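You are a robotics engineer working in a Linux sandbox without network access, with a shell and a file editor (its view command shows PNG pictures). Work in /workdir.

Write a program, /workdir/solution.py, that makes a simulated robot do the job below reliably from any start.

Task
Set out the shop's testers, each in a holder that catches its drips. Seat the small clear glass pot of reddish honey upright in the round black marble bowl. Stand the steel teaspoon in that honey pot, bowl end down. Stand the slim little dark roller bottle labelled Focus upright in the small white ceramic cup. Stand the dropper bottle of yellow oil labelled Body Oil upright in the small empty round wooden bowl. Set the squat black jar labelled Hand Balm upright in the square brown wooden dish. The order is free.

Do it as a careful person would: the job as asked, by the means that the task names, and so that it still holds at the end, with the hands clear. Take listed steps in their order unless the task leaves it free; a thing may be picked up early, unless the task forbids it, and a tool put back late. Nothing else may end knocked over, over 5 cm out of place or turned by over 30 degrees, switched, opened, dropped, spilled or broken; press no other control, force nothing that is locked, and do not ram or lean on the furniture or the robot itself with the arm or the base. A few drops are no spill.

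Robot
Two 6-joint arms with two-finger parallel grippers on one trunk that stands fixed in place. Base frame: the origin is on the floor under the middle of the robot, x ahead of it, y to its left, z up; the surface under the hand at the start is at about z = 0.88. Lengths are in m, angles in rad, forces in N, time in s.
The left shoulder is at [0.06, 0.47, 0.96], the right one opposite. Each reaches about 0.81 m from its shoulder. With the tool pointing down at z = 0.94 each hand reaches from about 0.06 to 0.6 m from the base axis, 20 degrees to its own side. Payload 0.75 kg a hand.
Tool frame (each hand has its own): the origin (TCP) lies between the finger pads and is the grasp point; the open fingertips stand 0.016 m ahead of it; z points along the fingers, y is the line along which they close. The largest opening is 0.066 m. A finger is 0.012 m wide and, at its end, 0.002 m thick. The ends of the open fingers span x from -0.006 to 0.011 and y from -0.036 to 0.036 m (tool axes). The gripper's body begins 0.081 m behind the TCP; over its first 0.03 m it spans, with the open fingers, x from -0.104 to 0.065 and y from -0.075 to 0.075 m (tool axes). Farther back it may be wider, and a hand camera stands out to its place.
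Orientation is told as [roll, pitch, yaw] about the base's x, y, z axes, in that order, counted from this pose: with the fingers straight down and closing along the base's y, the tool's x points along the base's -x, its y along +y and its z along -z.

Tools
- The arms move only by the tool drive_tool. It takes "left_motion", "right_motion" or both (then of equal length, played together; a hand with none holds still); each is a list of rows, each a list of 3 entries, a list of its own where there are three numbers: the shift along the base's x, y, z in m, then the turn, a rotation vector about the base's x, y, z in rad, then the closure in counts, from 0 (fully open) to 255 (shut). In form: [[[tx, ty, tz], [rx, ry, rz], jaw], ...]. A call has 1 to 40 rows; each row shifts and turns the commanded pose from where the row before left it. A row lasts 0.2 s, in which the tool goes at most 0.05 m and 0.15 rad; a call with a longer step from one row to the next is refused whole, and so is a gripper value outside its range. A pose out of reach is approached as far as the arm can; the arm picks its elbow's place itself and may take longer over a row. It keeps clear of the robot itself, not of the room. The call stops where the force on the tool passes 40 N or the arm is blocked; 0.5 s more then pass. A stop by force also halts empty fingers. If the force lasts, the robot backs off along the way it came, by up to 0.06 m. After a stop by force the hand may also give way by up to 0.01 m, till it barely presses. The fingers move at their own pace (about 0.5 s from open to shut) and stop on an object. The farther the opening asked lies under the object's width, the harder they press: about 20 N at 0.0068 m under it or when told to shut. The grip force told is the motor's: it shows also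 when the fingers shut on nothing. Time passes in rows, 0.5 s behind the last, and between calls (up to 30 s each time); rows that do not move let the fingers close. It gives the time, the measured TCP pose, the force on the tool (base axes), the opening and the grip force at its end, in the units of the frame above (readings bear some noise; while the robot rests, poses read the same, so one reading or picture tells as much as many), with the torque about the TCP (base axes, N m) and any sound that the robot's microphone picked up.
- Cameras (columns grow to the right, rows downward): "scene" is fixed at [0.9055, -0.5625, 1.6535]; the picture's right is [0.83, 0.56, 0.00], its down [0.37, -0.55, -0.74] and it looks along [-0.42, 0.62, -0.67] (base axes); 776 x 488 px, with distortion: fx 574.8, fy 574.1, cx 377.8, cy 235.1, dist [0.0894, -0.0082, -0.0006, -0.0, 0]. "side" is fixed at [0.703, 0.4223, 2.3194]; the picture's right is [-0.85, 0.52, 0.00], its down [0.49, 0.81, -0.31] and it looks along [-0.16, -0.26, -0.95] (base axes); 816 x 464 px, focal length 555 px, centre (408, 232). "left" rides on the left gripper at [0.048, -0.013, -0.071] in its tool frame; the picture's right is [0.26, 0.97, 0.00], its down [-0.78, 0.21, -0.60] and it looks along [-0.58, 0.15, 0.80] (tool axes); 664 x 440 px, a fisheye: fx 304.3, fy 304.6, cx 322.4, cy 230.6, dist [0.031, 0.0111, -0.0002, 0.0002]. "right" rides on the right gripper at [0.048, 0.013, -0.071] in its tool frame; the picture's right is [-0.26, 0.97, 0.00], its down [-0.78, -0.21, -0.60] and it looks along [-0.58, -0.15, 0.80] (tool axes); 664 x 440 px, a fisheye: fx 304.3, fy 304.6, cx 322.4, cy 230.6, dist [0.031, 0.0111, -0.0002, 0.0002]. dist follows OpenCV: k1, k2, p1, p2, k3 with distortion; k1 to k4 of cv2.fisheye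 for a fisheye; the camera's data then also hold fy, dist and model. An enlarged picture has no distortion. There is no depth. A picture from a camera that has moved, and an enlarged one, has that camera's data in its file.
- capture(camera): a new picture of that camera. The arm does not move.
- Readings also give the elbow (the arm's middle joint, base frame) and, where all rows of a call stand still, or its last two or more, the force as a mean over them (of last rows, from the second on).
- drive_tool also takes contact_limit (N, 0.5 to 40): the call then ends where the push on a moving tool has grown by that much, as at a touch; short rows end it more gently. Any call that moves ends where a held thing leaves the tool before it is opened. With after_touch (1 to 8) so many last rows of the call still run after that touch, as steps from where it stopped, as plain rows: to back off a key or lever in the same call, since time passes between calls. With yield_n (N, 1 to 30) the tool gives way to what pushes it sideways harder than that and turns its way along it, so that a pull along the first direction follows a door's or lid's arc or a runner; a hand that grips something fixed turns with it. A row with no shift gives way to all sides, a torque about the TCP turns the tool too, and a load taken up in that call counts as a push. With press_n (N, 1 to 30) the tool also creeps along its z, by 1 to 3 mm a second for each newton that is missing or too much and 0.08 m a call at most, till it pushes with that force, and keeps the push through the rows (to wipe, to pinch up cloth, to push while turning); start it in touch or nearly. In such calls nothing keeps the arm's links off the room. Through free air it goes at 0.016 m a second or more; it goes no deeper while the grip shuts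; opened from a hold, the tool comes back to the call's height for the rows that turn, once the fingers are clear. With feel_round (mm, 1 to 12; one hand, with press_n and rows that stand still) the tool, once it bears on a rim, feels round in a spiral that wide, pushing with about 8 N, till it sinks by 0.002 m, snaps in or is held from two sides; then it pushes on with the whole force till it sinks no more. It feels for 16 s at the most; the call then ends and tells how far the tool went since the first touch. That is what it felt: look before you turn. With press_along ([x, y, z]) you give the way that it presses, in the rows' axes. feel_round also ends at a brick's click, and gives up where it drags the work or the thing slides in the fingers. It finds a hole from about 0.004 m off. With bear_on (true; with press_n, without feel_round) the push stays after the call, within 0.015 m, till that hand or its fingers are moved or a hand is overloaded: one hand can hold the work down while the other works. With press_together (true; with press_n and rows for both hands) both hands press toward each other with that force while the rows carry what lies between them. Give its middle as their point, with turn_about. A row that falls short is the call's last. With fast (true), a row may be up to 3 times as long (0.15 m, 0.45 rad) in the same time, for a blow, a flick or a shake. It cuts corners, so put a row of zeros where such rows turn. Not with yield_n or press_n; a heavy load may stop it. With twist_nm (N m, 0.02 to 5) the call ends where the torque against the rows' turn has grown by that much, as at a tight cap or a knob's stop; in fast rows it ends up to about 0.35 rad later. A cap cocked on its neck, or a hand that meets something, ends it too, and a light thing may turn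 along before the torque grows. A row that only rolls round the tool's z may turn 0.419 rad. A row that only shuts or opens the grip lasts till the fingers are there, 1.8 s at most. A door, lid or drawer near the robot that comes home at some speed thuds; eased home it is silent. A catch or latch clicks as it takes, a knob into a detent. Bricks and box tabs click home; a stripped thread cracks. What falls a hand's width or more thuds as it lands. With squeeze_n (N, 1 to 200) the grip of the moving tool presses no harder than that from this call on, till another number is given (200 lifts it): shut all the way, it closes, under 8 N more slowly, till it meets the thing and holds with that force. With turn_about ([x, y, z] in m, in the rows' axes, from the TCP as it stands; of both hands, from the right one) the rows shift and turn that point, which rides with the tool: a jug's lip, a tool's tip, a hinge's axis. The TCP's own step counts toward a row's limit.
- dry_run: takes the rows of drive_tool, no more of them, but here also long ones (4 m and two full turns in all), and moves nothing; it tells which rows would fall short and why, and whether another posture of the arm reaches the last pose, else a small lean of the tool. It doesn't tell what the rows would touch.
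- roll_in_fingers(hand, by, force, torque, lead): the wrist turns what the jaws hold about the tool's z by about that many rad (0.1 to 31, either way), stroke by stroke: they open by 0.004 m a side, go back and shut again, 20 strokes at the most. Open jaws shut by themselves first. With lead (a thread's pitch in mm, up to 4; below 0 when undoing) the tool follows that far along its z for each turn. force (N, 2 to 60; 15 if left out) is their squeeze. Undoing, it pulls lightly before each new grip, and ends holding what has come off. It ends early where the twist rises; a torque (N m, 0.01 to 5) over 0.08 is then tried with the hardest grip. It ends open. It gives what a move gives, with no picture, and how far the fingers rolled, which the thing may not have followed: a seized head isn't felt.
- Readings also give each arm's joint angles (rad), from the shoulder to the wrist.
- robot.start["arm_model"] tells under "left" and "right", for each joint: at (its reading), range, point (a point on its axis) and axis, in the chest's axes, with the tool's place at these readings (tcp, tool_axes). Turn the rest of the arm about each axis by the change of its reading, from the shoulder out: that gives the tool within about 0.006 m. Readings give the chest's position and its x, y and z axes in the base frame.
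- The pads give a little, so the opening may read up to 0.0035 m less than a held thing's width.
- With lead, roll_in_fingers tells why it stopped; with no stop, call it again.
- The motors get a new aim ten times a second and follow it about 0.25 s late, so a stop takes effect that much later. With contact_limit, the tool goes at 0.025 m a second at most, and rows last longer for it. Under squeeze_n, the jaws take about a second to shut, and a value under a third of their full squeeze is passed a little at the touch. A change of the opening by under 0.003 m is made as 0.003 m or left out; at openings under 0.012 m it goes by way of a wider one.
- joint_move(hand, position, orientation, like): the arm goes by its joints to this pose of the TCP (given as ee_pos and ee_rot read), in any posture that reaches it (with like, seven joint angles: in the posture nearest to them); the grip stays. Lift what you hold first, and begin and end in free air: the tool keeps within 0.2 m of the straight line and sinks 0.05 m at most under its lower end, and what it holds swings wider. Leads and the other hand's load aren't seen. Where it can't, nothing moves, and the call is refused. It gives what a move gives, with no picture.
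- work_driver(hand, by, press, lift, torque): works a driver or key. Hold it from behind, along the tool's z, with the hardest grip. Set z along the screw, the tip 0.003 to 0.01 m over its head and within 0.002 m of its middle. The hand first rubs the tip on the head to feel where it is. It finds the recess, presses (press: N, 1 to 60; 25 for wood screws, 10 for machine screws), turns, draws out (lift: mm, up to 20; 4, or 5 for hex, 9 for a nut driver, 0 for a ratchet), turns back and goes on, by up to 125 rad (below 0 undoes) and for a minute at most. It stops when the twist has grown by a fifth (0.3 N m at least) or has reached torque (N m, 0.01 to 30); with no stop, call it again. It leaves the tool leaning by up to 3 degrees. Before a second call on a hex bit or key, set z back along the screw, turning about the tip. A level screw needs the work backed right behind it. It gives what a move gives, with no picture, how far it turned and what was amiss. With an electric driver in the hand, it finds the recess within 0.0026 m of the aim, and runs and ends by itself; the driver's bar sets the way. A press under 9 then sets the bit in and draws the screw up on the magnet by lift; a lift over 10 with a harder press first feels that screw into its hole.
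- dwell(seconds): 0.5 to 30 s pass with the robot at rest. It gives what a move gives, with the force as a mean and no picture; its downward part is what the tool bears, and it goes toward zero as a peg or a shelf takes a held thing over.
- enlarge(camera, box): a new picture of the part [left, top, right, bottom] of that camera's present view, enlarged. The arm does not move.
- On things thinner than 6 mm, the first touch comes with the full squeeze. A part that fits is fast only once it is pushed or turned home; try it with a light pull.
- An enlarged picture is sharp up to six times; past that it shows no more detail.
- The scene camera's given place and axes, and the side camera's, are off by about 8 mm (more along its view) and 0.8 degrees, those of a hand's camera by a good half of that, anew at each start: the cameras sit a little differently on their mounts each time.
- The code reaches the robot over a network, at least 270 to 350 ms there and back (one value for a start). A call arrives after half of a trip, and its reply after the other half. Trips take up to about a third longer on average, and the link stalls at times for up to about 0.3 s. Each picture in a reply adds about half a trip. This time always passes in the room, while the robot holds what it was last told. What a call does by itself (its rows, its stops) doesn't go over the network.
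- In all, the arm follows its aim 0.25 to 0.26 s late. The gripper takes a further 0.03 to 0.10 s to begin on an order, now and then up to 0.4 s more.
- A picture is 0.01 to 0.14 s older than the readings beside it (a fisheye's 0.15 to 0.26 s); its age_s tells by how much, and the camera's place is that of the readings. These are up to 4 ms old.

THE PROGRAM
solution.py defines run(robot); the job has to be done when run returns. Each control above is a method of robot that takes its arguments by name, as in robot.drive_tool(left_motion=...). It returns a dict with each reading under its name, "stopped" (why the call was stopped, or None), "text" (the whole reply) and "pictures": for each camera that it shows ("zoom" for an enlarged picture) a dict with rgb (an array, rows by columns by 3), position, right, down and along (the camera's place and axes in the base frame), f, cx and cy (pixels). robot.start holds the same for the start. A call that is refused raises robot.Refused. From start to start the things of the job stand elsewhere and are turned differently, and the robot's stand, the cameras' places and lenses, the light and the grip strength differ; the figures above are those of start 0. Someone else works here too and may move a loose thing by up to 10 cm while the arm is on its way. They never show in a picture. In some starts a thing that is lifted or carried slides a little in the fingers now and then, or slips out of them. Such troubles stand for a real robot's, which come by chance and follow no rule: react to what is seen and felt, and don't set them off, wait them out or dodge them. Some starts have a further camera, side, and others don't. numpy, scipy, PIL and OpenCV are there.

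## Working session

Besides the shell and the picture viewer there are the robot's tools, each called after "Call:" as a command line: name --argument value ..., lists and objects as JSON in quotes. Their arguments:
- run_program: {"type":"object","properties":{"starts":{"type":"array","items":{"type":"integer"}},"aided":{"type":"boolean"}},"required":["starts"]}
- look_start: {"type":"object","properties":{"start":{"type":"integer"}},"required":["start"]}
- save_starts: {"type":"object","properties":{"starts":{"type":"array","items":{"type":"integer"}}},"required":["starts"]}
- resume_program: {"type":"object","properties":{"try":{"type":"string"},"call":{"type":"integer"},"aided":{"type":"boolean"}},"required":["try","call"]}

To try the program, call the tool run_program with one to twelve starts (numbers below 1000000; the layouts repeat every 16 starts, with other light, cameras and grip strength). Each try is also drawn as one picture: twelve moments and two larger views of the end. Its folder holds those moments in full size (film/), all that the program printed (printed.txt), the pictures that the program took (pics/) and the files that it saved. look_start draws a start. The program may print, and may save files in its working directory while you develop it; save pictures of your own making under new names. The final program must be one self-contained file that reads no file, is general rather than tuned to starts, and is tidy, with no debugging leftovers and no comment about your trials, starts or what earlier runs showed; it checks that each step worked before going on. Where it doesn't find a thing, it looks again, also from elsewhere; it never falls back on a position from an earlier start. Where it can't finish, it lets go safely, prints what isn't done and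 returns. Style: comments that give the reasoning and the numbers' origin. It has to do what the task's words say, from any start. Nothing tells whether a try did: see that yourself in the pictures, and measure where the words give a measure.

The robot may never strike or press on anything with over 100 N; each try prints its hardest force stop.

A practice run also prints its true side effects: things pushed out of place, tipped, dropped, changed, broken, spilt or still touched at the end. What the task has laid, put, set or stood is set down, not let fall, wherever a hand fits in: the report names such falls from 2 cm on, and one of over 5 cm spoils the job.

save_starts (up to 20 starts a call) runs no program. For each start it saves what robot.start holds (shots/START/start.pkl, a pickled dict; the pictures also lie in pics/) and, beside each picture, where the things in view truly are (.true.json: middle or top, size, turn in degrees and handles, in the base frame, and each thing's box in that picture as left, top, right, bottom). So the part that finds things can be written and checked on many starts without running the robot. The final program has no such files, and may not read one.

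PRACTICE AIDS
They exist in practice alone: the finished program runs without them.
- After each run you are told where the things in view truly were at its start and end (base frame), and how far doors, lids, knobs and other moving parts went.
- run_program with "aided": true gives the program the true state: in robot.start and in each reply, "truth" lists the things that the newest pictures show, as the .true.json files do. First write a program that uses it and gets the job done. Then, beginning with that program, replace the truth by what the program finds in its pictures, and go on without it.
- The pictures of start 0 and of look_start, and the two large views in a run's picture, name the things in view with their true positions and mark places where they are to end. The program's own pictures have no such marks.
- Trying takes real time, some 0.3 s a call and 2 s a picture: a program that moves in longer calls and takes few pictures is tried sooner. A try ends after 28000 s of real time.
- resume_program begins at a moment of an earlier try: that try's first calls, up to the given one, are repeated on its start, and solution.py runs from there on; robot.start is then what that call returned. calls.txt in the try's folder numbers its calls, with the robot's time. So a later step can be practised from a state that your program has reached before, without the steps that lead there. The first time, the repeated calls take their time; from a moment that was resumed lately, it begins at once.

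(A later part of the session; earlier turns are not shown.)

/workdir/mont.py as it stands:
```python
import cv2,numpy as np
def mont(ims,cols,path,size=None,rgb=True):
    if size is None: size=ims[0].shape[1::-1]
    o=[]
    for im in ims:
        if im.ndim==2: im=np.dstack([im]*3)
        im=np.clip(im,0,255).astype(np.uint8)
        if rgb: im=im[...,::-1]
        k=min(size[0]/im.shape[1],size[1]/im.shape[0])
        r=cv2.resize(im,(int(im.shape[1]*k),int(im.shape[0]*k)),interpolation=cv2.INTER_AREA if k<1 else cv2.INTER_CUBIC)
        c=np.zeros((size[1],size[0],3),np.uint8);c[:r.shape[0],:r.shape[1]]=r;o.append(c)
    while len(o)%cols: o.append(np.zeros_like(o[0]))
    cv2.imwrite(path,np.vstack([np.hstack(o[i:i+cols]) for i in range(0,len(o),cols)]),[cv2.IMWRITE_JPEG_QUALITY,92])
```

```bash
cd /workdir && cat src/e_shapes.py src/f_find.py
```

```text
# ---------------------------------------------------------------------------------------------
# The things' shapes (mm, from the foot's middle; measured in enlarged pictures)
# ---------------------------------------------------------------------------------------------

def rings(*profile):
    """Points on level circles, each given as (radius, height)."""
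    angles = np.arange(32) * np.pi / 16
    return np.vstack([np.c_[radius * np.cos(angles), radius * np.sin(angles), np.full(32, height)]
                      for radius, height in profile]) * MM


def squares(*profile):
    """Corners of level squares, each given as (half side, height)."""
    return np.vstack([np.array([[1, 1, 0], [-1, 1, 0], [-1, -1, 0], [1, -1, 0]]) * half
                      + [0, 0, height] for half, height in profile]) * MM


def strip(*profile):
    """Both edges of a flat piece that runs along x, given as (x, half width, height)."""
    return np.array([[x, side * half, height] for x, half, height in profile
                     for side in (1, -1)]) * MM


class Shape:
    """Convex parts with their colours, from the lowest up, and rims that show from above."""

    def __init__(self, title, parts, rims=(), symmetry=0, floor=0):
        self.title = title
        self.parts = parts
        self.rims = list(rims)
        self.symmetry = symmetry              # the turn after which it looks the same; 0 if round
        self.floor = floor * MM               # height of a vessel's inner floor
        self.points = np.vstack([points for _, points in parts])
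        self.radius = np.linalg.norm(self.points[:, :2], axis=1).max()
        self.height = self.points[:, 2].max()
        self.middle = np.array([0, 0, self.height / 2])
        self.solid = Solid(self.points, vessel=floor > 0)


SHAPES = {
    "marble": Shape("black marble bowl",
                    [("black", rings((65, 0), (73, 9), (76, 30), (73, 45)))],
                    [rings((66.5, 45)), rings((73, 45))], floor=19),
    "cup": Shape("white cup", [("white", rings((35, 8.5), (35.5, 40.5)))],
                 [rings((31.5, 40))], floor=5),
    "wooden": Shape("wooden bowl", [(None, rings((30, 2), (41.5, 14), (50, 39))),
                                    ("brown", rings((45.5, 40.5)))], floor=7),
    "dish": Shape("wooden dish", [("brown", squares((29, 4), (43, 19.5)))], [squares((43, 19.5))],
                  symmetry=np.pi / 2, floor=6),
    "pot": Shape("honey pot", [(None, rings((24, 3), (28, 18), (31, 30), (28, 59))),
                               ("honey", rings((24, 5), (28.5, 22), (26.5, 35.5)))],
                 [rings((26.5, 35.5)), rings((27, 66))], floor=5),
    "jar": Shape("Hand Balm jar", [("black", rings((23.5, 3), (24, 31), (23, 40)))],
                 [rings((23, 40))]),
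    "dropper": Shape("Body Oil bottle", [(None, rings((20.5, 4), (20, 57), (12, 70))),
                                         ("black", rings((12, 76.5), (11.5, 89))),
                                         ("black", rings((5.5, 89), (5.5, 114), (3, 118)))]),
    "roller": Shape("Focus roller", [("grey", rings((10.3, 2), (10, 43))),
                                     ("black", rings((9.3, 43), (9.2, 72)))], [rings((9, 72))]),
    "spoon": Shape("teaspoon", [("grey", strip((-69, 3, 3.5), (-65, 4.7, 2), (-48, 4.7, 1.2))),
                                ("grey", strip((-48, 4.7, 1.2), (-18, 3.5, 6.8), (16, 2.3, 13))),
                                ("grey", strip((16, 2.3, 13), (26, 3.5, 11))),
                                ("grey", strip((26, 3.5, 11), (33, 11, 10), (44, 15, 9),
                                               (56, 13.5, 8.5), (66, 9, 9.5), (71, 3, 9.7),
                                               (60, 6, 2), (47, 6.5, 1), (34, 5, 4)))],
                   symmetry=2 * np.pi),
}


class Thing:
    def __init__(self, name):
        self.name = name
        self.shape = SHAPES[name]
        self.frame = None                     # unknown until it is found

    @property
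    def lean(self):
        return np.arccos(np.clip(self.frame[2, 2], -1, 1))

    def hides(self, eye, points):
        to_own = inverse(self.frame)
        return self.shape.solid.hides(apply(to_own, eye), apply(to_own, points))


def inside(polygon, pixels):
    """How many pixels each place lies inside a convex polygon that runs clockwise on screen."""
    along = unit(np.roll(polygon, -1, 0) - polygon)
    offset = pixels[:, None] - polygon
    return (along[:, 0] * offset[..., 1] - along[:, 1] * offset[..., 0]).min(1)


def silhouette(points, frame, view):
    """The points of a convex part that form its outline, and their pixel places."""
    pixels = view.project(apply(frame, points))
    corners = cv2.convexHull(pixels.astype(np.float32), returnPoints=False)[:, 0]
    return points[corners], pixels[corners]


def resampled(loop, step):
    """Evenly spaced points and tangents along a closed line."""
    legs = np.roll(loop, -1, 0) - loop
    ends = np.cumsum(np.linalg.norm(legs, axis=1))
    places = np.arange(step / 2, ends[-1], step)
    leg = np.searchsorted(ends, places)
    tangents = unit(legs[leg])
    return loop[leg] + legs[leg] - tangents * (ends[leg] - places)[:, None], tangents


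def uncovered(shape, frame, view, index, points):
    """Which points of one part are not covered by the parts above it."""
    pixels = view.project(apply(frame, points))
    free = np.ones(len(points), bool)
    for _, upper in shape.parts[index + 1:]:
        free &= inside(silhouette(upper, frame, view)[1], pixels) < 0
    return free


def outline(shape, frame, view):
    """Points and tangents, in the thing's own axes, of the lines that it shows in a view."""
    step = np.clip(shape.radius / 6, 2.5 * MM, 6 * MM)
    lines = [resampled(rim, step) for rim in shape.rims]
    for index, (_, part) in enumerate(shape.parts):
        points, tangents = resampled(silhouette(part, frame, view)[0], step)
        free = uncovered(shape, frame, view, index, points)
        # Where two parts of one colour meet there is no line.
        for colour, lower in shape.parts[:index]:
            if colour == shape.parts[index][0]:
                polygon = silhouette(lower, frame, view)[1]
                free &= inside(polygon, view.project(apply(frame, points))) < 0
        lines.append((points[free], tangents[free]))
    return [np.vstack(column) for column in zip(*lines)]


# ---------------------------------------------------------------------------------------------
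# Finding and measuring things
# ---------------------------------------------------------------------------------------------

CELL = 2 * MM
CELLS = grid(np.arange(*WORK_AREA[:2], CELL), np.arange(*WORK_AREA[2:], CELL), [TABLE_Z]).reshape(
    round((WORK_AREA[1] - WORK_AREA[0]) / CELL), -1, 3)
X, Y, Z = np.eye(3)


def blob_filters(points, sight):
    """Averaging filters for a part, as it is seen against a level plane, and for its fringe."""
    flat = points[:, :2] - (points[:, 2:] - points[:, 2].mean()) * sight[:2] / sight[2]
    half = int(np.abs(flat).max() / CELL) + 6
    inner = np.zeros((2 * half + 1,) * 2, np.float32)
    corners = np.round(flat[:, ::-1] / CELL + half).astype(np.int32)
    cv2.fillConvexPoly(inner, cv2.convexHull(corners), 1)
    fringe = cv2.dilate(inner, cv2.getStructuringElement(cv2.MORPH_ELLIPSE, (9, 9))) - inner
    return inner / inner.sum(), fringe / fringe.sum()


class Finder:
    """Matches one shape with some views, in which other things may stand before it."""

    def __init__(self, shape, views, others):
        self.shape = shape
        self.views = views
        self.others = others

    def seen(self, view, points):
        eye = view.camera[:3, 3]
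        free = view.sample(view.framed, points) > 0.9
        for body in view.robot + self.others:
            if free.any():
                free[free] = ~body.hides(eye, points[free])
        return free

    def share_seen(self, frame):
        """The share of the thing's outline that the best of the views can see."""
        return max(self.seen(view, apply(frame, outline(self.shape, frame, view)[0])).mean()
                   for view in self.views)

    def edge_scores(self, frames, level):
        """How well the outline lies on edges at each of some near poses; a match gives about 1."""
        middle = frames[len(frames) // 2]
        total, count = np.zeros(len(frames)), 10
        for view in self.views:
            if not view.sample(view.framed, apply(middle, self.shape.points)).any():
                continue
            points, tangents = outline(self.shape, middle, view)
            seen = self.seen(view, apply(middle, points))
            if seen.mean() < 0.15:
                continue
            points, tangents = points[seen], tangents[seen]
            along = unit(view.project(apply(middle, points + MM * tangents))
                         - view.project(apply(middle, points)))
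            normal = np.c_[along[:, 1]**2 - along[:, 0]**2, -2 * along[:, 0] * along[:, 1]]
            local = (inverse(view.camera) @ frames)[:, :3].transpose(0, 2, 1)
            pixels = view.pixels(points @ local[:, :3] + local[:, 3:])
            total += np.einsum("fpk,pk->f", lookup(view.edges[level], pixels), normal)
            count += len(points)
        return total / count

    def fit(self, frame, slides, turns=(), reach=8 * MM, pivot=None):
        """The best matching pose within reach, sliding along and turning about the given axes."""
        pivot = self.shape.middle if pivot is None else pivot
        lever = np.linalg.norm(self.shape.points - pivot, axis=1).max()
        for level, step, count in ((0, 2 * MM, round(reach / (2 * MM))), (1, 0.8 * MM, 3),
                                   (1, 0.3 * MM, 3)):
            amounts = grid(*[np.arange(-count, count + 1) * step] * (len(slides) + len(turns)))
            rotations = turn(amounts[:, len(slides):] @ np.reshape(turns, (-1, 3)) / lever)
            frames = np.tile(frame, (len(amounts), 1, 1))
            frames[:, :3, :3] = rotations @ frame[:3, :3]
            frames[:, :3, 3] = (apply(frame, pivot) - frames[:, :3, :3] @ pivot
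                                + amounts[:, :len(slides)] @ np.reshape(slides, (-1, 3)))
            # The slight pull toward the middle keeps what the views do not show as it was.
            scores = self.edge_scores(frames, level) - 3 * np.linalg.norm(amounts, axis=1)
            frame = frames[scores.argmax()]
        return frame

    def fit_resting(self, frame, reach=8 * MM):
        round_one = self.shape.symmetry == 0 and frame[2, 2] > 0.9
        return self.fit(frame, [X, Y], [] if round_one else [Z], reach)

    def colour_share(self, samples):
        """The share of the seen points that have the colour named with them."""
        hits, count = 0, 1e-3
        for view, colour, points in samples:
            seen = self.seen(view, points) if len(points) else []
            if np.any(seen):
                hits += view.sample(view.colours[colour], points[seen]).sum()
                count += np.sum(seen)
        return hits / count

    def quality(self, frame):
        """Edge score times colour share: over 0.55 for the thing itself, under 0.3 for others."""
        samples = []
        for view in self.views:
            for index, (colour, part) in enumerate(self.shape.parts):
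                if colour:
                    edge = resampled(silhouette(part, frame, view)[0], 5 * MM)[0]
                    points = np.vstack([edge + k * (edge.mean(0) - edge) for k in (0.25, 0.6)])
                    points = points[uncovered(self.shape, frame, view, index, points)]
                    samples.append((view, colour, apply(frame, points)))
        return self.edge_scores(frame[None], 1)[0] * self.colour_share(samples)

    def bare_around(self, frame):
        """The share of bare table round a thing; its likenesses stand on trays and in bowls."""
        samples = []
        for view in self.views:
            edge = apply(frame, resampled(silhouette(self.shape.points, frame, view)[0], 5 * MM)[0])
            outward = unit(np.cross(np.roll(edge, -1, 0) - edge, edge - view.camera[:3, 3]))
            samples.append((view, "table", edge + 8 * MM * outward))
        return self.colour_share(samples)

    def candidates(self, views, rest, allowed):
        """Poses, resting as given, at which the thing's colours stand out from the table's."""
        parts = [(colour, apply(rest, points)) for colour, points in self.shape.parts if colour]
        span = np.linalg.norm(apply(rest, self.shape.points)[:, :2], axis=1).max()
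        period = self.shape.symmetry if rest[2, 2] > 0.9 else 2 * np.pi
        yaws = np.arange(0, period or 1e-3, 7 * MM / span)
        rows, columns = (slice(index.min(), index.max() + 1) for index in np.nonzero(
            cv2.dilate(np.uint8(allowed), np.ones((2 * int(span / CELL) + 9,) * 2))))
        cells, allowed = CELLS[rows, columns], allowed[rows, columns]
        total, weight = np.zeros((len(yaws), *allowed.shape), np.float32), len(parts) / 2
        for view in views:
            for colour, points in parts:
                pixels = view.project(cells + points[:, 2].mean() * Z)
                clear = lookup(view.clear, pixels)
                if not clear[allowed].any():
                    continue
                own = lookup(view.colours[colour], pixels)
                table = lookup(view.colours["table"], pixels) * (1 - own)
                layers = (own - 0.5) * clear, (table - 0.5) * clear      # the unseen counts 0
                sight = np.mean(unit(cells[allowed & (clear > 0)] - view.camera[:3, 3]), 0)
                weight = weight + blur(clear, span / CELL / 2)
                for response, yaw in zip(total, yaws):
                    for layer, kernel in zip(layers, blob_filters(points @ turn_z(yaw).T, sight)):
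                        response += cv2.filter2D(layer, -1, kernel, borderType=cv2.BORDER_CONSTANT)
        best = np.float32(total.max(0) / weight * allowed)
        peaks = np.argwhere((best == cv2.dilate(best, np.ones((13, 13)))) & (best > 0.05))
        return [pose(turn_z(yaws[total[:, i, j].argmax()]), cells[i, j]) @ rest
                for i, j in sorted(peaks, key=lambda cell: -best[tuple(cell)])[:12]]

    def search(self, views, rest, allowed):
        """The best pose on the allowed cells and its merit; `views` serve the rough search."""
        found = [(0, None)]
        for rough in self.candidates(views, rest, allowed):
            frame = self.fit_resting(rough, 12 * MM)
            found.append((self.quality(frame) * (0.4 + 0.6 * self.bare_around(frame)), frame))
        note("search", self.shape.title, [(round(float(m), 2), f[:2, 3].round(3)) for m, f in found[1:]])
        return max(found, key=lambda entry: entry[0])
```

```bash
cd /workdir && cat src/g_plan.py
```

```text
# ---------------------------------------------------------------------------------------------
# Planning
# ---------------------------------------------------------------------------------------------

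class Errand:
    """Where a tester goes and how it is held (mm, in the thing's own axes)."""

    def __init__(self, holder, pinch, width, opening, foot=(0, 0, 0), up=(0, 0, 1)):
        self.holder = holder
        self.pinch = np.array(pinch) * MM
        self.width = width * MM
        self.opening = opening * MM           # of the jaws, to take it and to let it go
        self.foot = np.array(foot) * MM
        self.up = np.array(up)


# Bottles are held by the body, not the cap, above their centre of mass and so high that the
# fingertips stay about level with the holder's rim.  The spoon's grip leaves 88 mm of it to
# reach down the pot, which is 62 mm deep.
ERRANDS = {
    "pot": Errand("marble", (0, 0, 38), 60, 66),
    "jar": Errand("dish", (0, 0, 22), 46, 66),
    "roller": Errand("cup", (0, 0, 35), 20, 42),
    "dropper": Errand("wooden", (0, 0, 46), 41, 66),
    "spoon": Errand("pot", (-18, 0, 6.5), 7, 28, foot=(71, 0, 9), up=(-1, 0, 0)),
}
LEAST_GAP = 4 * MM                        # between hand and things: four times the usual error
CARRYING_GAP = 18 * MM                    # allows for the soft joints' sag on the move
LEAST_SLACK = 3 * DEG
SPOON_LEANS = np.array([10, 17, 24]) * DEG            # it rests on the lip at about 30 degrees


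def filled(corners, cell=8 * MM):
    """Points on all lines between a convex piece's corners, one to a cell."""
    shares = np.linspace(0, 1, 17)[:, None, None, None]
    points = np.vstack([corners, (corners + shares * (corners[:, None] - corners)).reshape(-1, 3)])
    return points[np.unique(np.round(points / cell), axis=0, return_index=True)[1]]


def pillars(things):
    """Each part of the things as an upright cylinder: x, y, radius and top."""
    rows = []
    for thing in things:
        for points in [points for _, points in thing.shape.parts] + thing.shape.rims:
            points = apply(thing.frame, points)
            middle = (points[:, :2].min(0) + points[:, :2].max(0)) / 2
            rows.append([*middle, np.linalg.norm(points[:, :2] - middle, axis=1).max(),
                         points[:, 2].max()])
    return np.reshape(rows, (-1, 4))


def side_gaps(points, obstacles):
    return np.hypot(points[:, :1] - obstacles[:, 0], points[:, 1:2] - obstacles[:, 1]) - obstacles[:, 2]


def gap(points, obstacles):
    return np.maximum(side_gaps(points, obstacles), points[:, 2:] - obstacles[:, 3]).min(initial=1)


def route(arm, start, goal, load, things, margin):
    """Aims from over the start to over the goal that keep `load` (tool frame) above all things.

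    High up the arm reaches less far, so a way that is out of reach is bowed toward the shoulder.
    Returns None where that does not help.
    """
    obstacles = pillars(things)
    for bow in (0, 0.04, 0.08, 0.14):
        way = np.linspace(start, goal, 21)
        way[:, :2] += (bow * np.sin(np.linspace(0, np.pi, len(way)))[:, None]
                       * unit(arm.shoulder[:2] - way[:, :2]))
        heights = []
        for aim in way:
            points = apply(tool_pose(at_height(aim, 0)), load)
            tops = np.where(side_gaps(points, obstacles) < margin, obstacles[:, 3], TABLE_Z)
            heights.append((tops.max(1, initial=TABLE_Z) - points[:, 2]).max() + margin)
        # It rises a step early, sinks a step late and does not dip in between.
        heights = maximum_filter1d(np.maximum(heights, way[:, 2]), 3)
        way[:, 2] = np.minimum(np.maximum.accumulate(heights),
                               np.maximum.accumulate(heights[::-1])[::-1])
        if min(arm.slack(aim) for aim in way) > min(LEAST_SLACK / 2, arm.slack(start) - DEG):
            return way
    return None


class Planner:
    """Chooses arm, yaw and tilt for one errand; costs are infinite for what cannot be done."""

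    def __init__(self, thing, things):
        self.thing = thing
        self.errand = ERRANDS[thing.name]
        self.holder = things[self.errand.holder]
        self.others = [t for t in things.values() if t is not thing and t.frame is not None]
        parts = [filled(part) for part in hand_parts(self.errand.opening)]
        self.fingers, self.body = np.vstack(parts[:2]), np.vstack(parts[2:])
        self.around = pillars(self.others)
        self.beside_holder = pillars(t for t in self.others if t is not self.holder)

    def cost(self, arm, aim, rise, for_fingers):
        """Cost of working at an aim and of going straight up and down over it by `rise`."""
        slack = min(arm.slack(aim), arm.slack(raised(aim, rise)))
        if slack < LEAST_SLACK:
            return np.inf
        fingers, body = (apply(tool_pose(aim), points) for points in (self.fingers, self.body))
        room = min(gap(fingers, for_fingers), gap(body, self.around), body[:, 2].min() - TABLE_Z)
        if room < LEAST_GAP:
            return np.inf
        # Facing straight out from the shoulder, the waist stands still and the jaws keep their line.
        askew = abs(np.sin(aim[3] - arm.bearing(aim))) + abs(aim[3] - arm.bearing(aim)) / 4
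        reach = np.linalg.norm(aim[:2] - arm.shoulder[:2])
        return (4 * ramp(room, 25 * MM, LEAST_GAP)**2 + 3 * ramp(slack, 15 * DEG, LEAST_SLACK)**2
                + askew + 3 * reach)

    def pinch_place(self):
        return apply(self.thing.frame, self.errand.pinch)

    def picks(self, arm, tilt):
        """Aims that take the thing: from any side if it stands, else across its length."""
        place, up = self.pinch_place(), self.thing.frame[:3, :3] @ self.errand.up
        if up[2] > 0.9:
            offsets = np.arange(-90, 91, 10) * DEG
        else:
            offsets = wrap(np.arctan2(up[1], up[0]) + np.array([0, np.pi]) - arm.bearing(place))
        return [np.r_[place, arm.bearing(place) + offset, tilt] for offset in offsets]

    def set_down_aim(self, grip, yaw, lean):
        """The aim at which a thing, held at the pose `grip` in the tool, stands on the floor."""
        up = grip[:3, :3] @ self.errand.up
        tilt = np.arctan2(-up[0], -up[2])
        lean = np.copysign(lean, tilt)
        # A leaning thing has its middle, not its foot, over the floor's middle.
        foot = apply(self.holder.frame, [0, 0, self.holder.shape.floor])
        foot -= 30 * MM * np.tan(lean) * turn_z(yaw)[:, 0]
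        aim = np.array([0, 0, 0, yaw, tilt - lean])
        aim[:3] = foot - apply(tool_pose(aim) @ grip, self.errand.foot)
        return aim

    def set_down(self, arm, grip):
        """Cost, yaw and lean of the best way to put down a thing held at `grip`."""
        options = [(np.inf, 0, 0)]
        rise = self.holder.shape.height - self.holder.shape.floor + 25 * MM
        for lean in SPOON_LEANS if self.thing.name == "spoon" else [0]:
            for yaw in arm.bearing(self.holder.frame[:3, 3]) + np.arange(-165, 166, 15) * DEG:
                aim = self.set_down_aim(grip, yaw, lean)
                options.append((self.cost(arm, aim, rise, self.beside_holder), yaw, lean))
        return min(options)

    def load(self, grip):
        return np.vstack([self.fingers, self.body, apply(grip, filled(self.thing.shape.points[::3]))])

    def carrying_route(self, arm, start, grip):
        """Cost, way, yaw and lean for taking a thing held at `grip` to over its holder."""
        cost, yaw, lean = self.set_down(arm, grip)
        way = None
        if cost < np.inf:
            goal = self.set_down_aim(grip, yaw, lean)
            way = route(arm, start, goal, self.load(grip), self.others, CARRYING_GAP)
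        # A low way is the safer one.
        return np.inf if way is None else cost + 15 * (way[:, 2].max() - start[2]), way, yaw, lean

    def best(self, arms):
        """Cost, arm and picking aim of the best way to run the errand."""
        options = [(np.inf, None, None)]
        standing = (self.thing.frame[:3, :3] @ self.errand.up)[2] > 0.9
        # The fingers may come close to the holder of a thing that is taken out of it again.
        in_holder = standing and self.thing.frame[2, 3] > TABLE_Z + 3 * MM
        for_fingers = self.beside_holder if in_holder else self.around
        rise = apply(self.thing.frame, self.thing.shape.points)[:, 2].max() + 40 * MM \
            - self.pinch_place()[2]
        for arm in arms:
            for tilt in np.arange(10, 56, 5) * DEG if standing else np.arange(-35, 46, 5) * DEG:
                picks = sorted(((self.cost(arm, aim, rise, for_fingers), aim)
                                for aim in self.picks(arm, tilt)), key=lambda entry: entry[0])
                for cost, aim in picks[:2]:
                    if cost < np.inf:
                        grip = inverse(tool_pose(aim)) @ self.thing.frame
                        cost += self.carrying_route(arm, aim, grip)[0]
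                        # At 30 degrees the hand hides least of a standing thing.
                        options.append((cost + 2 * standing * abs(tilt - 30 * DEG), arm, aim))
        return min(options, key=lambda entry: entry[0])
```

```bash
cd /workdir && cat src/h_job.py src/dev.py
```

```text
# ---------------------------------------------------------------------------------------------
# The job
# ---------------------------------------------------------------------------------------------

# Calibration aims of the left arm: x, y, z, yaw from its bearing, tilt.  They look at the table
# from over 0.17 m up, which clears the tallest tester, and move every joint.  The right arm's
# are mirrored.
SURVEY_AIMS = np.array([(0.33, 0.33, 1.10, -0.5, 0), (0.36, 0.10, 1.11, 0.9, 0),
                        (0.42, 0.06, 1.06, 0, 0.6), (0.45, 0.20, 1.06, 1.9, 0),
                        (0.36, 0.20, 1.05, -0.7, 0.4)])
PARKING_AIM = np.array([0.12, 0.20, 1.10, 0, 0])      # off the table, out of the other arm's way
CRUISING_Z = TABLE_Z + 0.145              # over the tallest tester standing in its holder
TRIES = 4


def own_aim(arm, listed):
    aim = listed * [1, SIDES[arm.side], 1, SIDES[arm.side], 1]
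    aim[3] += arm.bearing(aim)
    return aim


class Shop:
    def __init__(self, robot):
        self.robot = robot
        self.arms = [Arm(side, robot.start) for side in SIDES]
        self.fixed = {name: View(picture, given_pose(picture))
                      for name, picture in robot.start["pictures"].items() if name not in SIDES}
        self.things = {name: Thing(name) for name in SHAPES}
        self.map = None
        self.held = None

    # ----- moving

    def drive(self, arm, way, step=30 * MM, **options):
        """Moves the hand through some aims, in rows of at most `step`.

        The rows are counted from where the hand is, so the command keeps its lead over it.
        Before a joint turns back, its command first crosses the play.
        """
        start = joints = arm.joints(arm.read)
        lead, commands = arm.lead, []
        for aim in way:
            wanted = arm.joints_to_read(aim)
            needed = np.where(np.abs(wanted - joints) > 0.1 * DEG, np.sign(wanted - joints) * PLAY, lead)
            if np.abs(needed - lead).max() > 0.3 * DEG:
                commands.append(joints + needed - arm.lead)
            joints, lead = wanted, needed
            commands.append(joints + lead - arm.lead)
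        rows, last = [], arm.read
        for command in commands:
            tool = arm.chain(command)[2]
            shift = tool[:3, 3] - last[:3, 3]
            spin = Rotation.from_matrix(tool[:3, :3] @ last[:3, :3].T).as_rotvec()
            count = int(max(np.linalg.norm(shift), np.linalg.norm(spin) / 4) / step) + 1
            rows += [[list(shift / count), list(spin / count), arm.jaw]] * count
            last = tool
        self.send(arm, rows + [[[0, 0, 0], [0, 0, 0], arm.jaw]], **options)
        reached = arm.joints(arm.read)
        stuck = np.abs(reached - start) < 0.1 * DEG
        arm.lead = np.clip(lead + stuck * (joints - reached), -PLAY, PLAY)
        note("drive", arm.side, way[-1], arm.aim)

    def send(self, arm, rows, **options):
        for first in range(0, len(rows), 40):
            reply = self.robot.drive_tool(**{arm.side + "_motion": rows[first:first + 40]}, **options)
            for each in self.arms:
                each.take_readings(reply)
            if reply["stopped"]:
                raise Trouble(f"the {arm.side} hand was stopped: {reply['stopped']}")

    def glide(self, arm, goal, stride=15 * MM, tolerance=1.2 * MM):
        """Goes straight to an aim in short calls, each making up for what the last fell short."""
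        count = int(np.linalg.norm(goal[:3] - arm.aim[:3]) / stride) + 1
        for aim in np.linspace(arm.aim, goal, count + 1)[1:]:
            self.drive(arm, [aim], 8 * MM)
        for _ in range(3):
            # The height matters least, and a small change of it is the hardest to make.
            if np.linalg.norm((goal - arm.aim)[:3] * [1, 1, 0.5]) < tolerance:
                break
            self.drive(arm, [goal], 8 * MM)

    def travel(self, arm, goal, step=30 * MM):
        """Takes the empty hand to an aim, over everything on the table."""
        hand = np.vstack([filled(part) for part in hand_parts(FULL_OPENING)])
        way = route(arm, arm.aim, goal, hand, self.known(), 25 * MM)
        if way is None:
            raise Trouble(f"the {arm.side} hand finds no way")
        self.drive(arm, way, step)

    def park(self, arm):
        aim = own_aim(arm, PARKING_AIM)
        if np.linalg.norm(aim[:3] - arm.aim[:3]) > 40 * MM:
            self.travel(arm, aim)

    def set_jaws(self, arm, opening, step=FULL_OPENING):
        """Changes the opening by `step` a row, and waits till the fingers are there."""
        count = int(abs(opening - arm.opening) / step) + 1
        jaws = [int(np.clip(round(255 * (1 - width / FULL_OPENING)), 0, 255))
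                for width in np.linspace(arm.opening, opening, count + 1)[1:]]
        arm.jaw = jaws[-1]
        self.send(arm, [[[0, 0, 0], [0, 0, 0], jaw] for jaw in jaws + [arm.jaw] * 2])

    # ----- looking

    def known(self, but=None):
        return [t for t in self.things.values() if t.frame is not None and t is not but]

    def zoom(self, name, points):
        """A fixed camera's enlarged view of some points, or None if it cannot see them."""
        whole = self.fixed[name]
        pixels = np.clip(whole.project(points), 0, whole.size)
        box = np.r_[pixels.min(0), pixels.max(0)].astype(int)
        if (box[2:] - box[:2]).min() < 24:
            return None
        picture = self.robot.enlarge(camera=name, box=box.tolist())["pictures"]["zoom"]
        return View(picture, whole.camera, [p for arm in self.arms for p in arm.pieces()])

    def tiles(self, name):
        """The work area in three enlarged views."""
        edges = np.linspace(*WORK_AREA[2:], 4)
        views = [self.zoom(name, grid(WORK_AREA[:2], ys, [TABLE_Z])) for ys in zip(edges, edges[1:])]
        return [view for view in views if view]

    def hand_view(self, arm, picture):
        """A hand camera's view, placed by the arm's model and then by the table's grain."""
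        modelled = arm.modelled(given_pose(picture) @ inverse(arm.given_mount))
        view = View(picture, arm.trim @ modelled @ arm.mount)
        fingers = hand_parts(arm.opening)[:2]
        view.robot = [Solid(apply(arm.trim @ modelled, points)) for points in fingers]
        before = view.camera
        ok = self.map.locate([view], 0.25 * DEG, 1.5 * MM)
        note("trim", ok and len(ok[0]), apply(view.camera @ inverse(arm.mount), PINCH) - apply(before @ inverse(arm.mount), PINCH))
        return view, view.camera @ inverse(modelled @ arm.mount)

    def look(self, arm, points):
        """Fresh views of some points by the fixed cameras, and by the hand that works there."""
        views = [self.zoom(name, points) for name in self.fixed]
        if arm:
            picture = self.robot.capture(camera=arm.side)["pictures"][arm.side]
            arm.read = given_pose(picture) @ inverse(arm.given_mount)
            view, arm.trim = self.hand_view(arm, picture)
            views.append(view)
        views = [view for view in views if view]
        note("look", [(v.picture, v.camera, [s.points for s in v.robot]) for v in views],
             {t.name: t.frame for t in self.known()})
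        return views

    def look_wide(self, arm=None):
        places = np.array([thing.frame[:3, 3] for thing in self.known()])
        return self.look(arm, np.vstack([places + corner for corner in
                                         block((-80, 80), (-80, 80), (0, 60))]))

    def look_close(self, arm, thing):
        return self.look(arm, thing.frame[:3, 3] + block((-70, 70), (-70, 70), (0, 130)))

    def get_bearings(self):
        """Calibrates the arms and cameras on the table's grain, then finds the things."""
        for arm in self.arms:
            self.park(arm)
        pictures = []
        for arm in self.arms:
            for listed in SURVEY_AIMS:
                self.drive(arm, np.linspace(arm.aim, own_aim(arm, listed), 8)[1:])
                pictures.append((arm, self.robot.capture(camera=arm.side)["pictures"][arm.side]))
            self.park(arm)
        tiles = {name: self.tiles(name) for name in self.fixed}
        self.map = TableMap(tiles["scene"])
        shots = []
        for arm, picture in pictures:
            view = View(picture, given_pose(picture))
            matches = self.map.locate([view], 3 * DEG, 10 * MM)
            if matches:
                shots.append((arm, view, *matches))
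        note("shots", len(shots))
        self.fixed["scene"].camera = calibrate(self.arms, self.fixed["scene"].camera, shots)
        for view in tiles["scene"]:
            view.camera = self.fixed["scene"].camera
        self.map = TableMap(tiles["scene"])
        if "side" in tiles:
            if self.map.locate(tiles["side"], 0.8 * DEG, 8 * MM):
                self.fixed["side"].camera = tiles["side"][0].camera
            else:
                del self.fixed["side"], tiles["side"]
        tiles = sum(tiles.values(), [])
        self.map = TableMap(tiles)
        views = tiles + [self.hand_view(arm, picture)[0] for arm, picture in pictures]
        note("look", [(v.picture, v.camera, [s.points for s in v.robot]) for v in views], {})
        note("calibration", [(a.offsets, a.mount, a.trim) for a in self.arms], {n: v.camera for n, v in self.fixed.items()}, self.map.pattern.astype(np.float16), self.map.mask.astype(bool))
        for thing in self.things.values():
            finder = Finder(thing.shape, views, self.known(thing))
            merit, frame = finder.search(tiles, np.eye(4), np.ones(CELLS.shape[:2], bool))
            if merit > 0.35:
                thing.frame = frame

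    def follow(self, views, things):
        """Brings the poses of things at rest up to date; returns how far one has moved at most."""
        moved = 0
        for thing in things:
            finder = Finder(thing.shape, views, self.known(thing))
            share = finder.share_seen(thing.frame)
            if share < 0.5:
                note("follow", thing.name, share)
                continue
            frame = finder.fit_resting(thing.frame, 4 * MM)
            quality = finder.quality(frame)
            note("follow", thing.name, share, quality, frame[:3, 3] - thing.frame[:3, 3])
            if quality < 0.3:
                near = np.linalg.norm(CELLS[..., :2] - thing.frame[:2, 3], axis=-1) < 0.13
                merit, frame = finder.search(views, np.eye(4), near)
                note("searched", thing.name, merit, frame)
                if merit < 0.4:
                    continue
            moved = max(moved, np.linalg.norm(frame[:3, 3] - thing.frame[:3, 3]))
            thing.frame = frame
        return moved

    # ----- errands

    def pick(self, arm, planner, aim):
        thing, errand = planner.thing, planner.errand
        self.set_jaws(arm, errand.opening)
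        top = apply(thing.frame, thing.shape.points)[:, 2].max()
        height = max((z for z in np.linspace(top + 30 * MM, max(top + 30 * MM, CRUISING_Z), 12)
                      if arm.slack(at_height(aim, z)) > LEAST_SLACK), default=top + 30 * MM)
        self.travel(arm, at_height(aim, height))
        if self.follow(self.look_wide(arm), self.known()) > 6 * MM:
            raise Trouble("something has been moved")
        for height in (min(top + 15 * MM, aim[2] + 50 * MM), aim[2]):
            aim = np.r_[planner.pinch_place(), aim[3:]]
            self.glide(arm, at_height(aim, height), 12 * MM if height == aim[2] else 25 * MM)
            if self.follow(self.look_close(arm, thing), [thing]) > 6 * MM:
                raise Trouble(f"the {thing.shape.title} has been moved")
        self.set_jaws(arm, max(errand.width - 10 * MM, 0), 4 * MM)
        self.set_jaws(arm, 0)
        note("gripped", thing.name, arm.opening)
        if not errand.width - 6 * MM < arm.opening < errand.width + 3 * MM:
            raise Trouble(f"the fingers have missed the {thing.shape.title}")
        self.held = thing
        grip = inverse(arm.tool) @ thing.frame
        grip[1, 3] -= apply(grip, errand.pinch)[1]    # the jaws centre it
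        return grip

    def check_grip(self, arm, thing, grip, views):
        """The thing's pose in the hand, which may have slid along or turned between the pads."""
        errand = ERRANDS[thing.name]
        if arm.opening < errand.width - 6 * MM:
            raise Trouble(f"the {thing.shape.title} has slipped out")
        tool = arm.tool
        finder = Finder(thing.shape, views, self.known(thing))
        thing.frame = finder.fit(tool @ grip, [tool[:3, 0], tool[:3, 2]], [tool[:3, 1]], 10 * MM,
                                 errand.pinch)
        new = inverse(tool) @ thing.frame
        note("in hand", thing.name, arm.opening, finder.quality(thing.frame), apply(new, errand.pinch) - apply(grip, errand.pinch), Rotation.from_matrix(new[:3, :3] @ grip[:3, :3].T).as_rotvec()[1], thing.frame)
        return new

    def carry(self, arm, planner, grip):
        thing = planner.thing
        self.glide(arm, raised(arm.aim, 18 * MM), 20 * MM, 4 * MM)
        thing.frame = arm.tool @ grip
        views = self.look_wide(arm)
        grip = self.check_grip(arm, thing, grip, views)
        self.follow(views, self.known(thing))
        planner = Planner(thing, self.things)
        cost, way, yaw, lean = planner.carrying_route(arm, arm.aim, grip)
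        if way is None:
            raise Trouble(f"no way to carry the {thing.shape.title}")
        self.drive(arm, way, 20 * MM)
        thing.frame = arm.tool @ grip
        views = self.look_wide(arm)
        grip = self.check_grip(arm, thing, grip, views)
        if self.follow(views, self.known(thing)) > 6 * MM:
            return self.carry(arm, planner, grip)
        return grip, yaw, lean

    def put_down(self, arm, planner, grip, yaw, lean):
        thing, holder = planner.thing, planner.holder
        for height in (arm.aim[2] - planner.set_down_aim(grip, yaw, lean)[2], 10 * MM):
            aim = planner.set_down_aim(grip, yaw, lean)
            self.glide(arm, raised(aim, height), 15 * MM)
            thing.frame = arm.tool @ grip
            views = self.look_close(arm, holder)
            grip = self.check_grip(arm, thing, grip, views)
            self.follow(views, [holder])
        aim = planner.set_down_aim(grip, yaw, lean)
        self.glide(arm, raised(aim, 6 * MM))
        short = 0
        while short < 4 * MM and arm.aim[2] > aim[2] - 6 * MM:
            wanted = arm.aim[2] - 2 * MM
            self.drive(arm, [at_height(aim, wanted)])
            short += arm.aim[2] - wanted
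            note("sink", arm.aim[2] - aim[2], short)
        thing.frame = arm.tool @ grip
        self.set_jaws(arm, planner.errand.opening, 4 * MM)
        self.held = None
        top = apply(thing.frame, thing.shape.points)[:, 2].max()
        self.glide(arm, at_height(arm.aim, top + 15 * MM), tolerance=4 * MM)
        if thing.name != "spoon":
            thing.frame = pose(place=[*thing.frame[:2, 3], holder.frame[2, 3] + holder.shape.floor])
        self.follow(self.look_close(arm, holder), [holder] + [thing] * (thing.name != "spoon"))

    def run_errand(self, name):
        planner = Planner(self.things[name], self.things)
        cost, arm, aim = planner.best(self.arms)
        note("plan", name, cost, arm and arm.side, aim)
        if arm is None:
            raise Trouble(f"no way to take the {planner.thing.shape.title}")
        for other in self.arms:
            if other is not arm:
                self.park(other)
        grip = self.pick(arm, planner, aim)
        self.put_down(arm, planner, *self.carry(arm, planner, grip))

    def work(self):
        for name in ERRANDS:
            for _ in range(3):
                try:
                    self.run_errand(name)
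                    break
                except Trouble as trouble:
                    print(name, trouble)
                    if self.held or "moved" not in str(trouble):
                        self.look_wide()
                        return
        for arm in self.arms:
            self.park(arm)
        self.look_wide()


def run(robot):
    shop = Shop(robot)
    shop.get_bearings()
    shop.work()


# ======== practice-only recorder ========
import pickle as _pk, traceback as _tb, time as _tm
_NOTES=[]; _CALLS=[]
def note(*a): _NOTES.append((len(_CALLS),)+a)
_run=run
class _Rec:
    def __init__(s,r): s._r=r; s.start=r.start; s.Refused=r.Refused
    def __getattr__(s,n):
        f=getattr(s._r,n)
        def g(**k):
            try: o=f(**k)
            except s._r.Refused as e:
                _CALLS.append((n,k,{'refused':str(e)})); raise
            _CALLS.append((n,k,o)); return o
        return g
def run(robot):
    try: _run(_Rec(robot))
    except Exception:
        _tb.print_exc(); print(_tb.format_exc()[-600:])
    finally: _pk.dump((robot.start,_CALLS,_NOTES),open('log.pkl','wb'))
```

```bash
cd /workdir && cat lg.py sm.py sh.py ed.py; ls runs; ls *.py
```

```text
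import pickle,sys,numpy as np
np.set_printoptions(precision=1,suppress=True,linewidth=200)
start,calls,notes=pickle.load(open(f'runs/{sys.argv[1]}/log.pkl','rb'))
kinds=sys.argv[2].split(',') if len(sys.argv)>2 else None
lo,hi=(int(sys.argv[3]),int(sys.argv[4])) if len(sys.argv)>3 else (0,1e9)
for n in notes:
    i,k=n[:2]
    if not lo<=i<=hi or (kinds and k not in kinds and kinds!=['all']): continue
    if k=='drive':
        r=calls[i-1][2]; e=n[4]-n[3]
        print(i,'drv',n[2][0],len(calls[i-1][1][n[2]+'_motion']),(n[3][:3]*1e3).round(0),'err',e[:3]*1e3,np.degrees(e[3:]),'F',np.array(r[n[2]+'_force']).round(0))
    elif k=='trim': print(i,k,n[2],n[3]*1e3)
    elif k=='follow': print(i,k,n[2],*[f'{x:.2f}' for x in n[3:5]],n[5]*1e3 if len(n)>5 else '')
    elif k=='in hand': print(i,k,n[2],f'{n[3]*1e3:.1f} q{n[4]:.2f}',n[5]*1e3,f'{np.degrees(n[6]):.1f}')
    elif k=='sink': print(i,k,f'{n[2]*1e3:.1f} {n[3]*1e3:.1f}')
    elif k=='search': print(i,k,n[2],[m for m,p in sorted(n[3],key=lambda e:-e[0])][:3])
    elif k=='searched': print(i,k,n[2],f'{n[3]:.2f}',n[4] is not None and n[4][:3,3]*1e3)
    elif k=='plan': print(i,k,n[2],f'{n[3]:.1f}',n[4],n[5] is not None and (n[5][:3]*1e3,np.degrees(n[5][3:])))
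    elif k in('look','calibration'): pass
    else: print(i,*n[1:])
import pickle,sys,glob,numpy as np
np.set_printoptions(precision=0,suppress=True,linewidth=200)
for d in sorted(glob.glob(f'runs/{sys.argv[1]}*/log.pkl')):
    start,calls,notes=pickle.load(open(d,'rb')); print(d.split('/')[1],'side' in start['pictures'],end='')
    for ix,n in enumerate(notes):
        k=n[1]
        if k=='gripped': print(f'\n  {n[0]} {n[2][:3]} {n[3]*1e3:.1f}',end='')
        if k=='in hand': print(f' | {n[3]*1e3:.1f} q{n[4]:.2f} {n[5][0]*1e3:.0f},{n[5][2]*1e3:.0f},{np.degrees(n[6]):.0f}',end='')
        if k=='searched': print(f' [{n[0]} search {n[2]} {n[3]:.2f}]',end='')
        if k=='sink' and not (notes[ix+2][1]=='sink'): print(f' sink {n[2]*1e3:.1f}',end='')
    print()
from off import *
S=load(); globals().update({k:v for k,v in S.__dict__.items() if k[0]!='_'})
def looks(run):
    start,calls,notes=pickle.load(open(f'runs/{run}/log.pkl','rb')); out=[]
    for k,n in enumerate(notes):
        if n[1]=='look': out.append((n[0],n[2],n[3],[m for m in notes[k+1:] if m[0]==n[0]]))
    return out
def views(L): return [View(p,c,r) for p,c,r in L[1]]
def things(frames):
    T={}
    for n,f in frames.items(): T[n]=Thing(n); T[n].frame=f
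    return T
if __name__=='__main__':
    # run name call...
    LL=looks(sys.argv[1]); name=sys.argv[2]; ims=[]
    for c in sys.argv[3:]:
        L=min(LL,key=lambda L:abs(L[0]-int(c))); f=L[2][name]
        for m in L[3]:
            if m[1]=='in hand' and m[2]==name: f=m[7]
        row=[crop(S,v,SHAPES[name],f,size=300) for v in views(L)]
        ims.append(np.hstack((row+[np.zeros_like(row[0])]*3)[:3]))
    cv2.imwrite('v/sh.png',np.vstack(ims)[...,::-1])
def sub(f,a,b):
    s=open('src/'+f).read(); assert s.count(a)>=1,(f,a); open('src/'+f,'w').write(s.replace(a,b))
def cut(f,a,b,new):
    s=open('src/'+f).read(); i=s.index(a); j=s.index(b,i) if b else len(s); open('src/'+f,'w').write(s[:i]+new+s[j:])
002_start0
003_start0
003_start1
004_start1
004_start10
004_start13
004_start3
004_start4
004_start6
005_start0
005_start2
006_start1
006_start3
006_start4
006_start5
006_start6
006_start7
_built.py
ed.py
fing.py
fr.py
fr2.py
fr3.py
fr4.py
ih.py
ih2.py
ih3.py
kin0.py
lg.py
lib0.py
ln.py
mont.py
mv.py
off.py
prof.py
rt.py
sh.py
sm.py
solution.py
sp.py
sp2.py
st.py
st2.py
summ.py
t1.py
t10.py
t11.py
t12.py
t13.py
t2.py
t3.py
t4.py
t5.py
t6.py
t7.py
t8.py
t9.py
tex.py
```

```bash
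cd /workdir && ls runs/006_start1 && head -c 1500 runs/006_start1/printed.txt; cat ln.py; cat t12.py; cat off.py
```

```text
calls.txt
film
film.png
log.pkl
pics
printed.txt
solution.py
from sh import *
np.set_printoptions(precision=2,suppress=True,linewidth=170)
ims=[]
for run in ('005_start0','005_start2','006_start1','006_start3','006_start4','006_start5','006_start7'):
    LL=looks(run); o=run
    for L in LL[-2:]:
        V=views(L); T=things(L[2]); sh=SHAPES['spoon']; F=Finder(sh,V,[t for k,t in T.items() if k!='spoon']); P=T['pot'].frame
        res=[]
        for az in np.arange(0,360,8)*DEG:
            for lean in np.array([38,43,48])*DEG:
                f=P@pose(turn_z(az))@pose(turn_y(np.pi/2+lean),[-23*MM,0,9*MM])@pose(place=-ERRANDS['spoon'].foot)
                res.append((F.edge_scores(f[None],0)[0],az,f))
        res.sort(key=lambda e:-e[0]); out=[]
        for s,az,f in res[:4]+[r for r in res if abs(wrap(r[1]-res[0][1]))>1][:2]:
            g=F.fit(f,[f[:3,0],f[:3,2]],[Z,f[:3,1]],6*MM,ERRANDS['spoon'].foot); out.append((F.edge_scores(g[None],1)[0],F.quality(g),s,az/DEG,g))
        b=max(out,key=lambda e:e[0]); g=b[4]; foot=apply(inverse(P)@g,ERRANDS['spoon'].foot)/MM; u=-g[:3,0]
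        o+=f' | e{b[0]:.2f} q{b[1]:.2f} rough {b[2]:.2f}/{res[0][0]:.2f} false {max(out[-1][0],out[-2][0]):.2f} az{np.arctan2(u[1],u[0])/DEG:.0f} lean {np.arccos(u[2])/DEG:.0f} foot {np.hypot(*foot[:2]):.0f},{foot[2]:.0f}'
    ims.append(np.vstack([crop(S,v,sh,g,size=190) for v in V[:2]])); print(o)
cv2.imwrite('v/sh.png',np.hstack(ims)[...,::-1])
from off import *
S=load(); globals().update({k:v for k,v in S.__dict__.items() if k[0]!='_'})
np.set_printoptions(precision=2,suppress=True,linewidth=160)
for s in map(int,sys.argv[1:]):
    start=pickle.load(open(f'shots/{s}/start.pkl','rb')); arms=[Arm(k,start) for k in SIDES]; T=truth(s)
    things={n:Thing(n) for n in SHAPES}
    for n,t in things.items(): t.frame=pose(turn_z(T[n][1]),[*T[n][0],TABLE_Z])
    t0=time.time(); o=f'{s:2d}'
    for n in ERRANDS:
        P=Planner(things[n],things); c,arm,aim=P.best(arms)
        if arm is None: o+=f' | {n} NONE'
        else:
            grip=inverse(tool_pose(aim))@things[n].frame; m,way,yaw,lean=P.carrying_route(arm,aim,grip); g=P.set_down_aim(grip,yaw,lean)
            h=way[:,2].max()
            o+=f' | {n[:3]} {c:.1f} {arm.side[0]} y{(aim[3]-arm.bearing(aim))/DEG:.0f}>{(g[3]-arm.bearing(g))/DEG:.0f} t{aim[4]/DEG:.0f}>{g[4]/DEG:.0f} h{(h-aim[2])/MM:.0f}'
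        H=things[ERRANDS[n].holder]; things[n].frame=H.frame@pose(place=[0,0,H.shape.floor])
    print(o,round(time.time()-t0))
import pickle,glob,json,sys,time,types
import numpy as np, cv2
from mont import mont
def load(parts='a_head b_arm c_view d_grain e_shapes f_find g_plan'):
    m=types.ModuleType('S'); src=''.join(open(f'src/{p}.py').read() for p in parts.split())
    open('_built.py','w').write(src)
    exec(compile(src,'_built.py','exec'),m.__dict__); m.note=lambda *a:None; return m
def truth(s):
    T={}
    for f in glob.glob(f'shots/{s%16}/pics/*.true.json'):
        for t in json.load(open(f))['things']:
            T.setdefault(t['name'],{}).update({k:v for k,v in t.items() if k not in('size','yaw') or 'centre' in t or k not in T[t['name']]})
    def xy(*n):
        for k in n:
            if k in T: return np.array((T[k].get('top') or T[k].get('centre'))[:2]),np.radians(T[k]['yaw'])
    return dict(pot=xy('honey pot','glass honey pot'),marble=xy('black marble bowl'),roller=xy('roller bottle'),cup=xy('cup','white ceramic cup'),dropper=xy('dropper bottle'),wooden=xy('small bowl','small wooden bowl'),jar=xy('hand balm jar'),dish=xy('square wooden dish'),spoon=xy('teaspoon'))
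def calibrated(S,s):
    """views of run 004 with calibrated cameras"""
    import os
    start,calls,notes=pickle.load(open(f'runs/004_start{s}/log.pkl','rb'))
    arms={k:S.Arm(k,start) for k in S.SIDES}
    sc,cal=pickle.load(open(f'runs/004_start{s}/cal.pkl','rb'))
    for a,c in zip(arms.values(),cal): a.offsets,a.mount,a.trim=c
    f=f'runs/004_start{s}/cams.pkl'
    N=[n for n in notes if n[1] in('tile','wide','shot')]
    if not os.path.exists(f):
        M=S.TableMap([S.View(n[3],sc) for n in notes if n[1]=='tile' and n[2]=='scene']);C=[]
        for n in N:
            if n[2]=='scene': v=S.View(n[3],sc)
            elif n[2]=='side':
                v=S.View(n[3],S.given_pose(n[3])); M.locate(v,0.8*S.DEG,8*S.MM)
            else:
                a=arms[n[2]]; v=S.View(n[3],a.trim@a.modelled(S.given_pose(n[3])@S.inverse(a.given_mount))@a.mount); M.locate(v,0.2*S.DEG,1.5*S.MM)
            C.append(v.camera)
        pickle.dump(C,open(f,'wb'))
    out=[]
    for n,c in zip(N,pickle.load(open(f,'rb'))):
        a=arms.get(n[2]); v=S.View(n[3],c,[S.apply(c@S.inverse(a.mount),p) for p in S.hand_parts(0.066)[:2]] if a else []); v.tag=n[1]; v.name=n[2]; v.arm=a; out.append(v)
    return out,arms
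def crop(S,v,shape,frame,size=300,draw=True,pad=1.25):
    u=v.project(S.apply(frame,np.vstack([shape.points]+shape.rims))); c=(u.max(0)+u.min(0))/2; r=(u.max(0)-u.min(0)).max()/2*pad+3
    k=size/2/r
    M=np.array([[k,0,size/2-k*c[0]],[0,k,size/2-k*c[1]]])
    im=cv2.warpAffine((255*(v.rgb/255.)**.75).astype(np.uint8),M,(size,size),flags=cv2.INTER_CUBIC)
    if draw:
        p,t=S.outline(shape,frame,v)
        for q in v.project(S.apply(frame,p)): cv2.circle(im,tuple(np.round((k*(q-c)+size/2)*4).astype(int)),4,(0,255,0),-1,cv2.LINE_AA,2)
    return im
```

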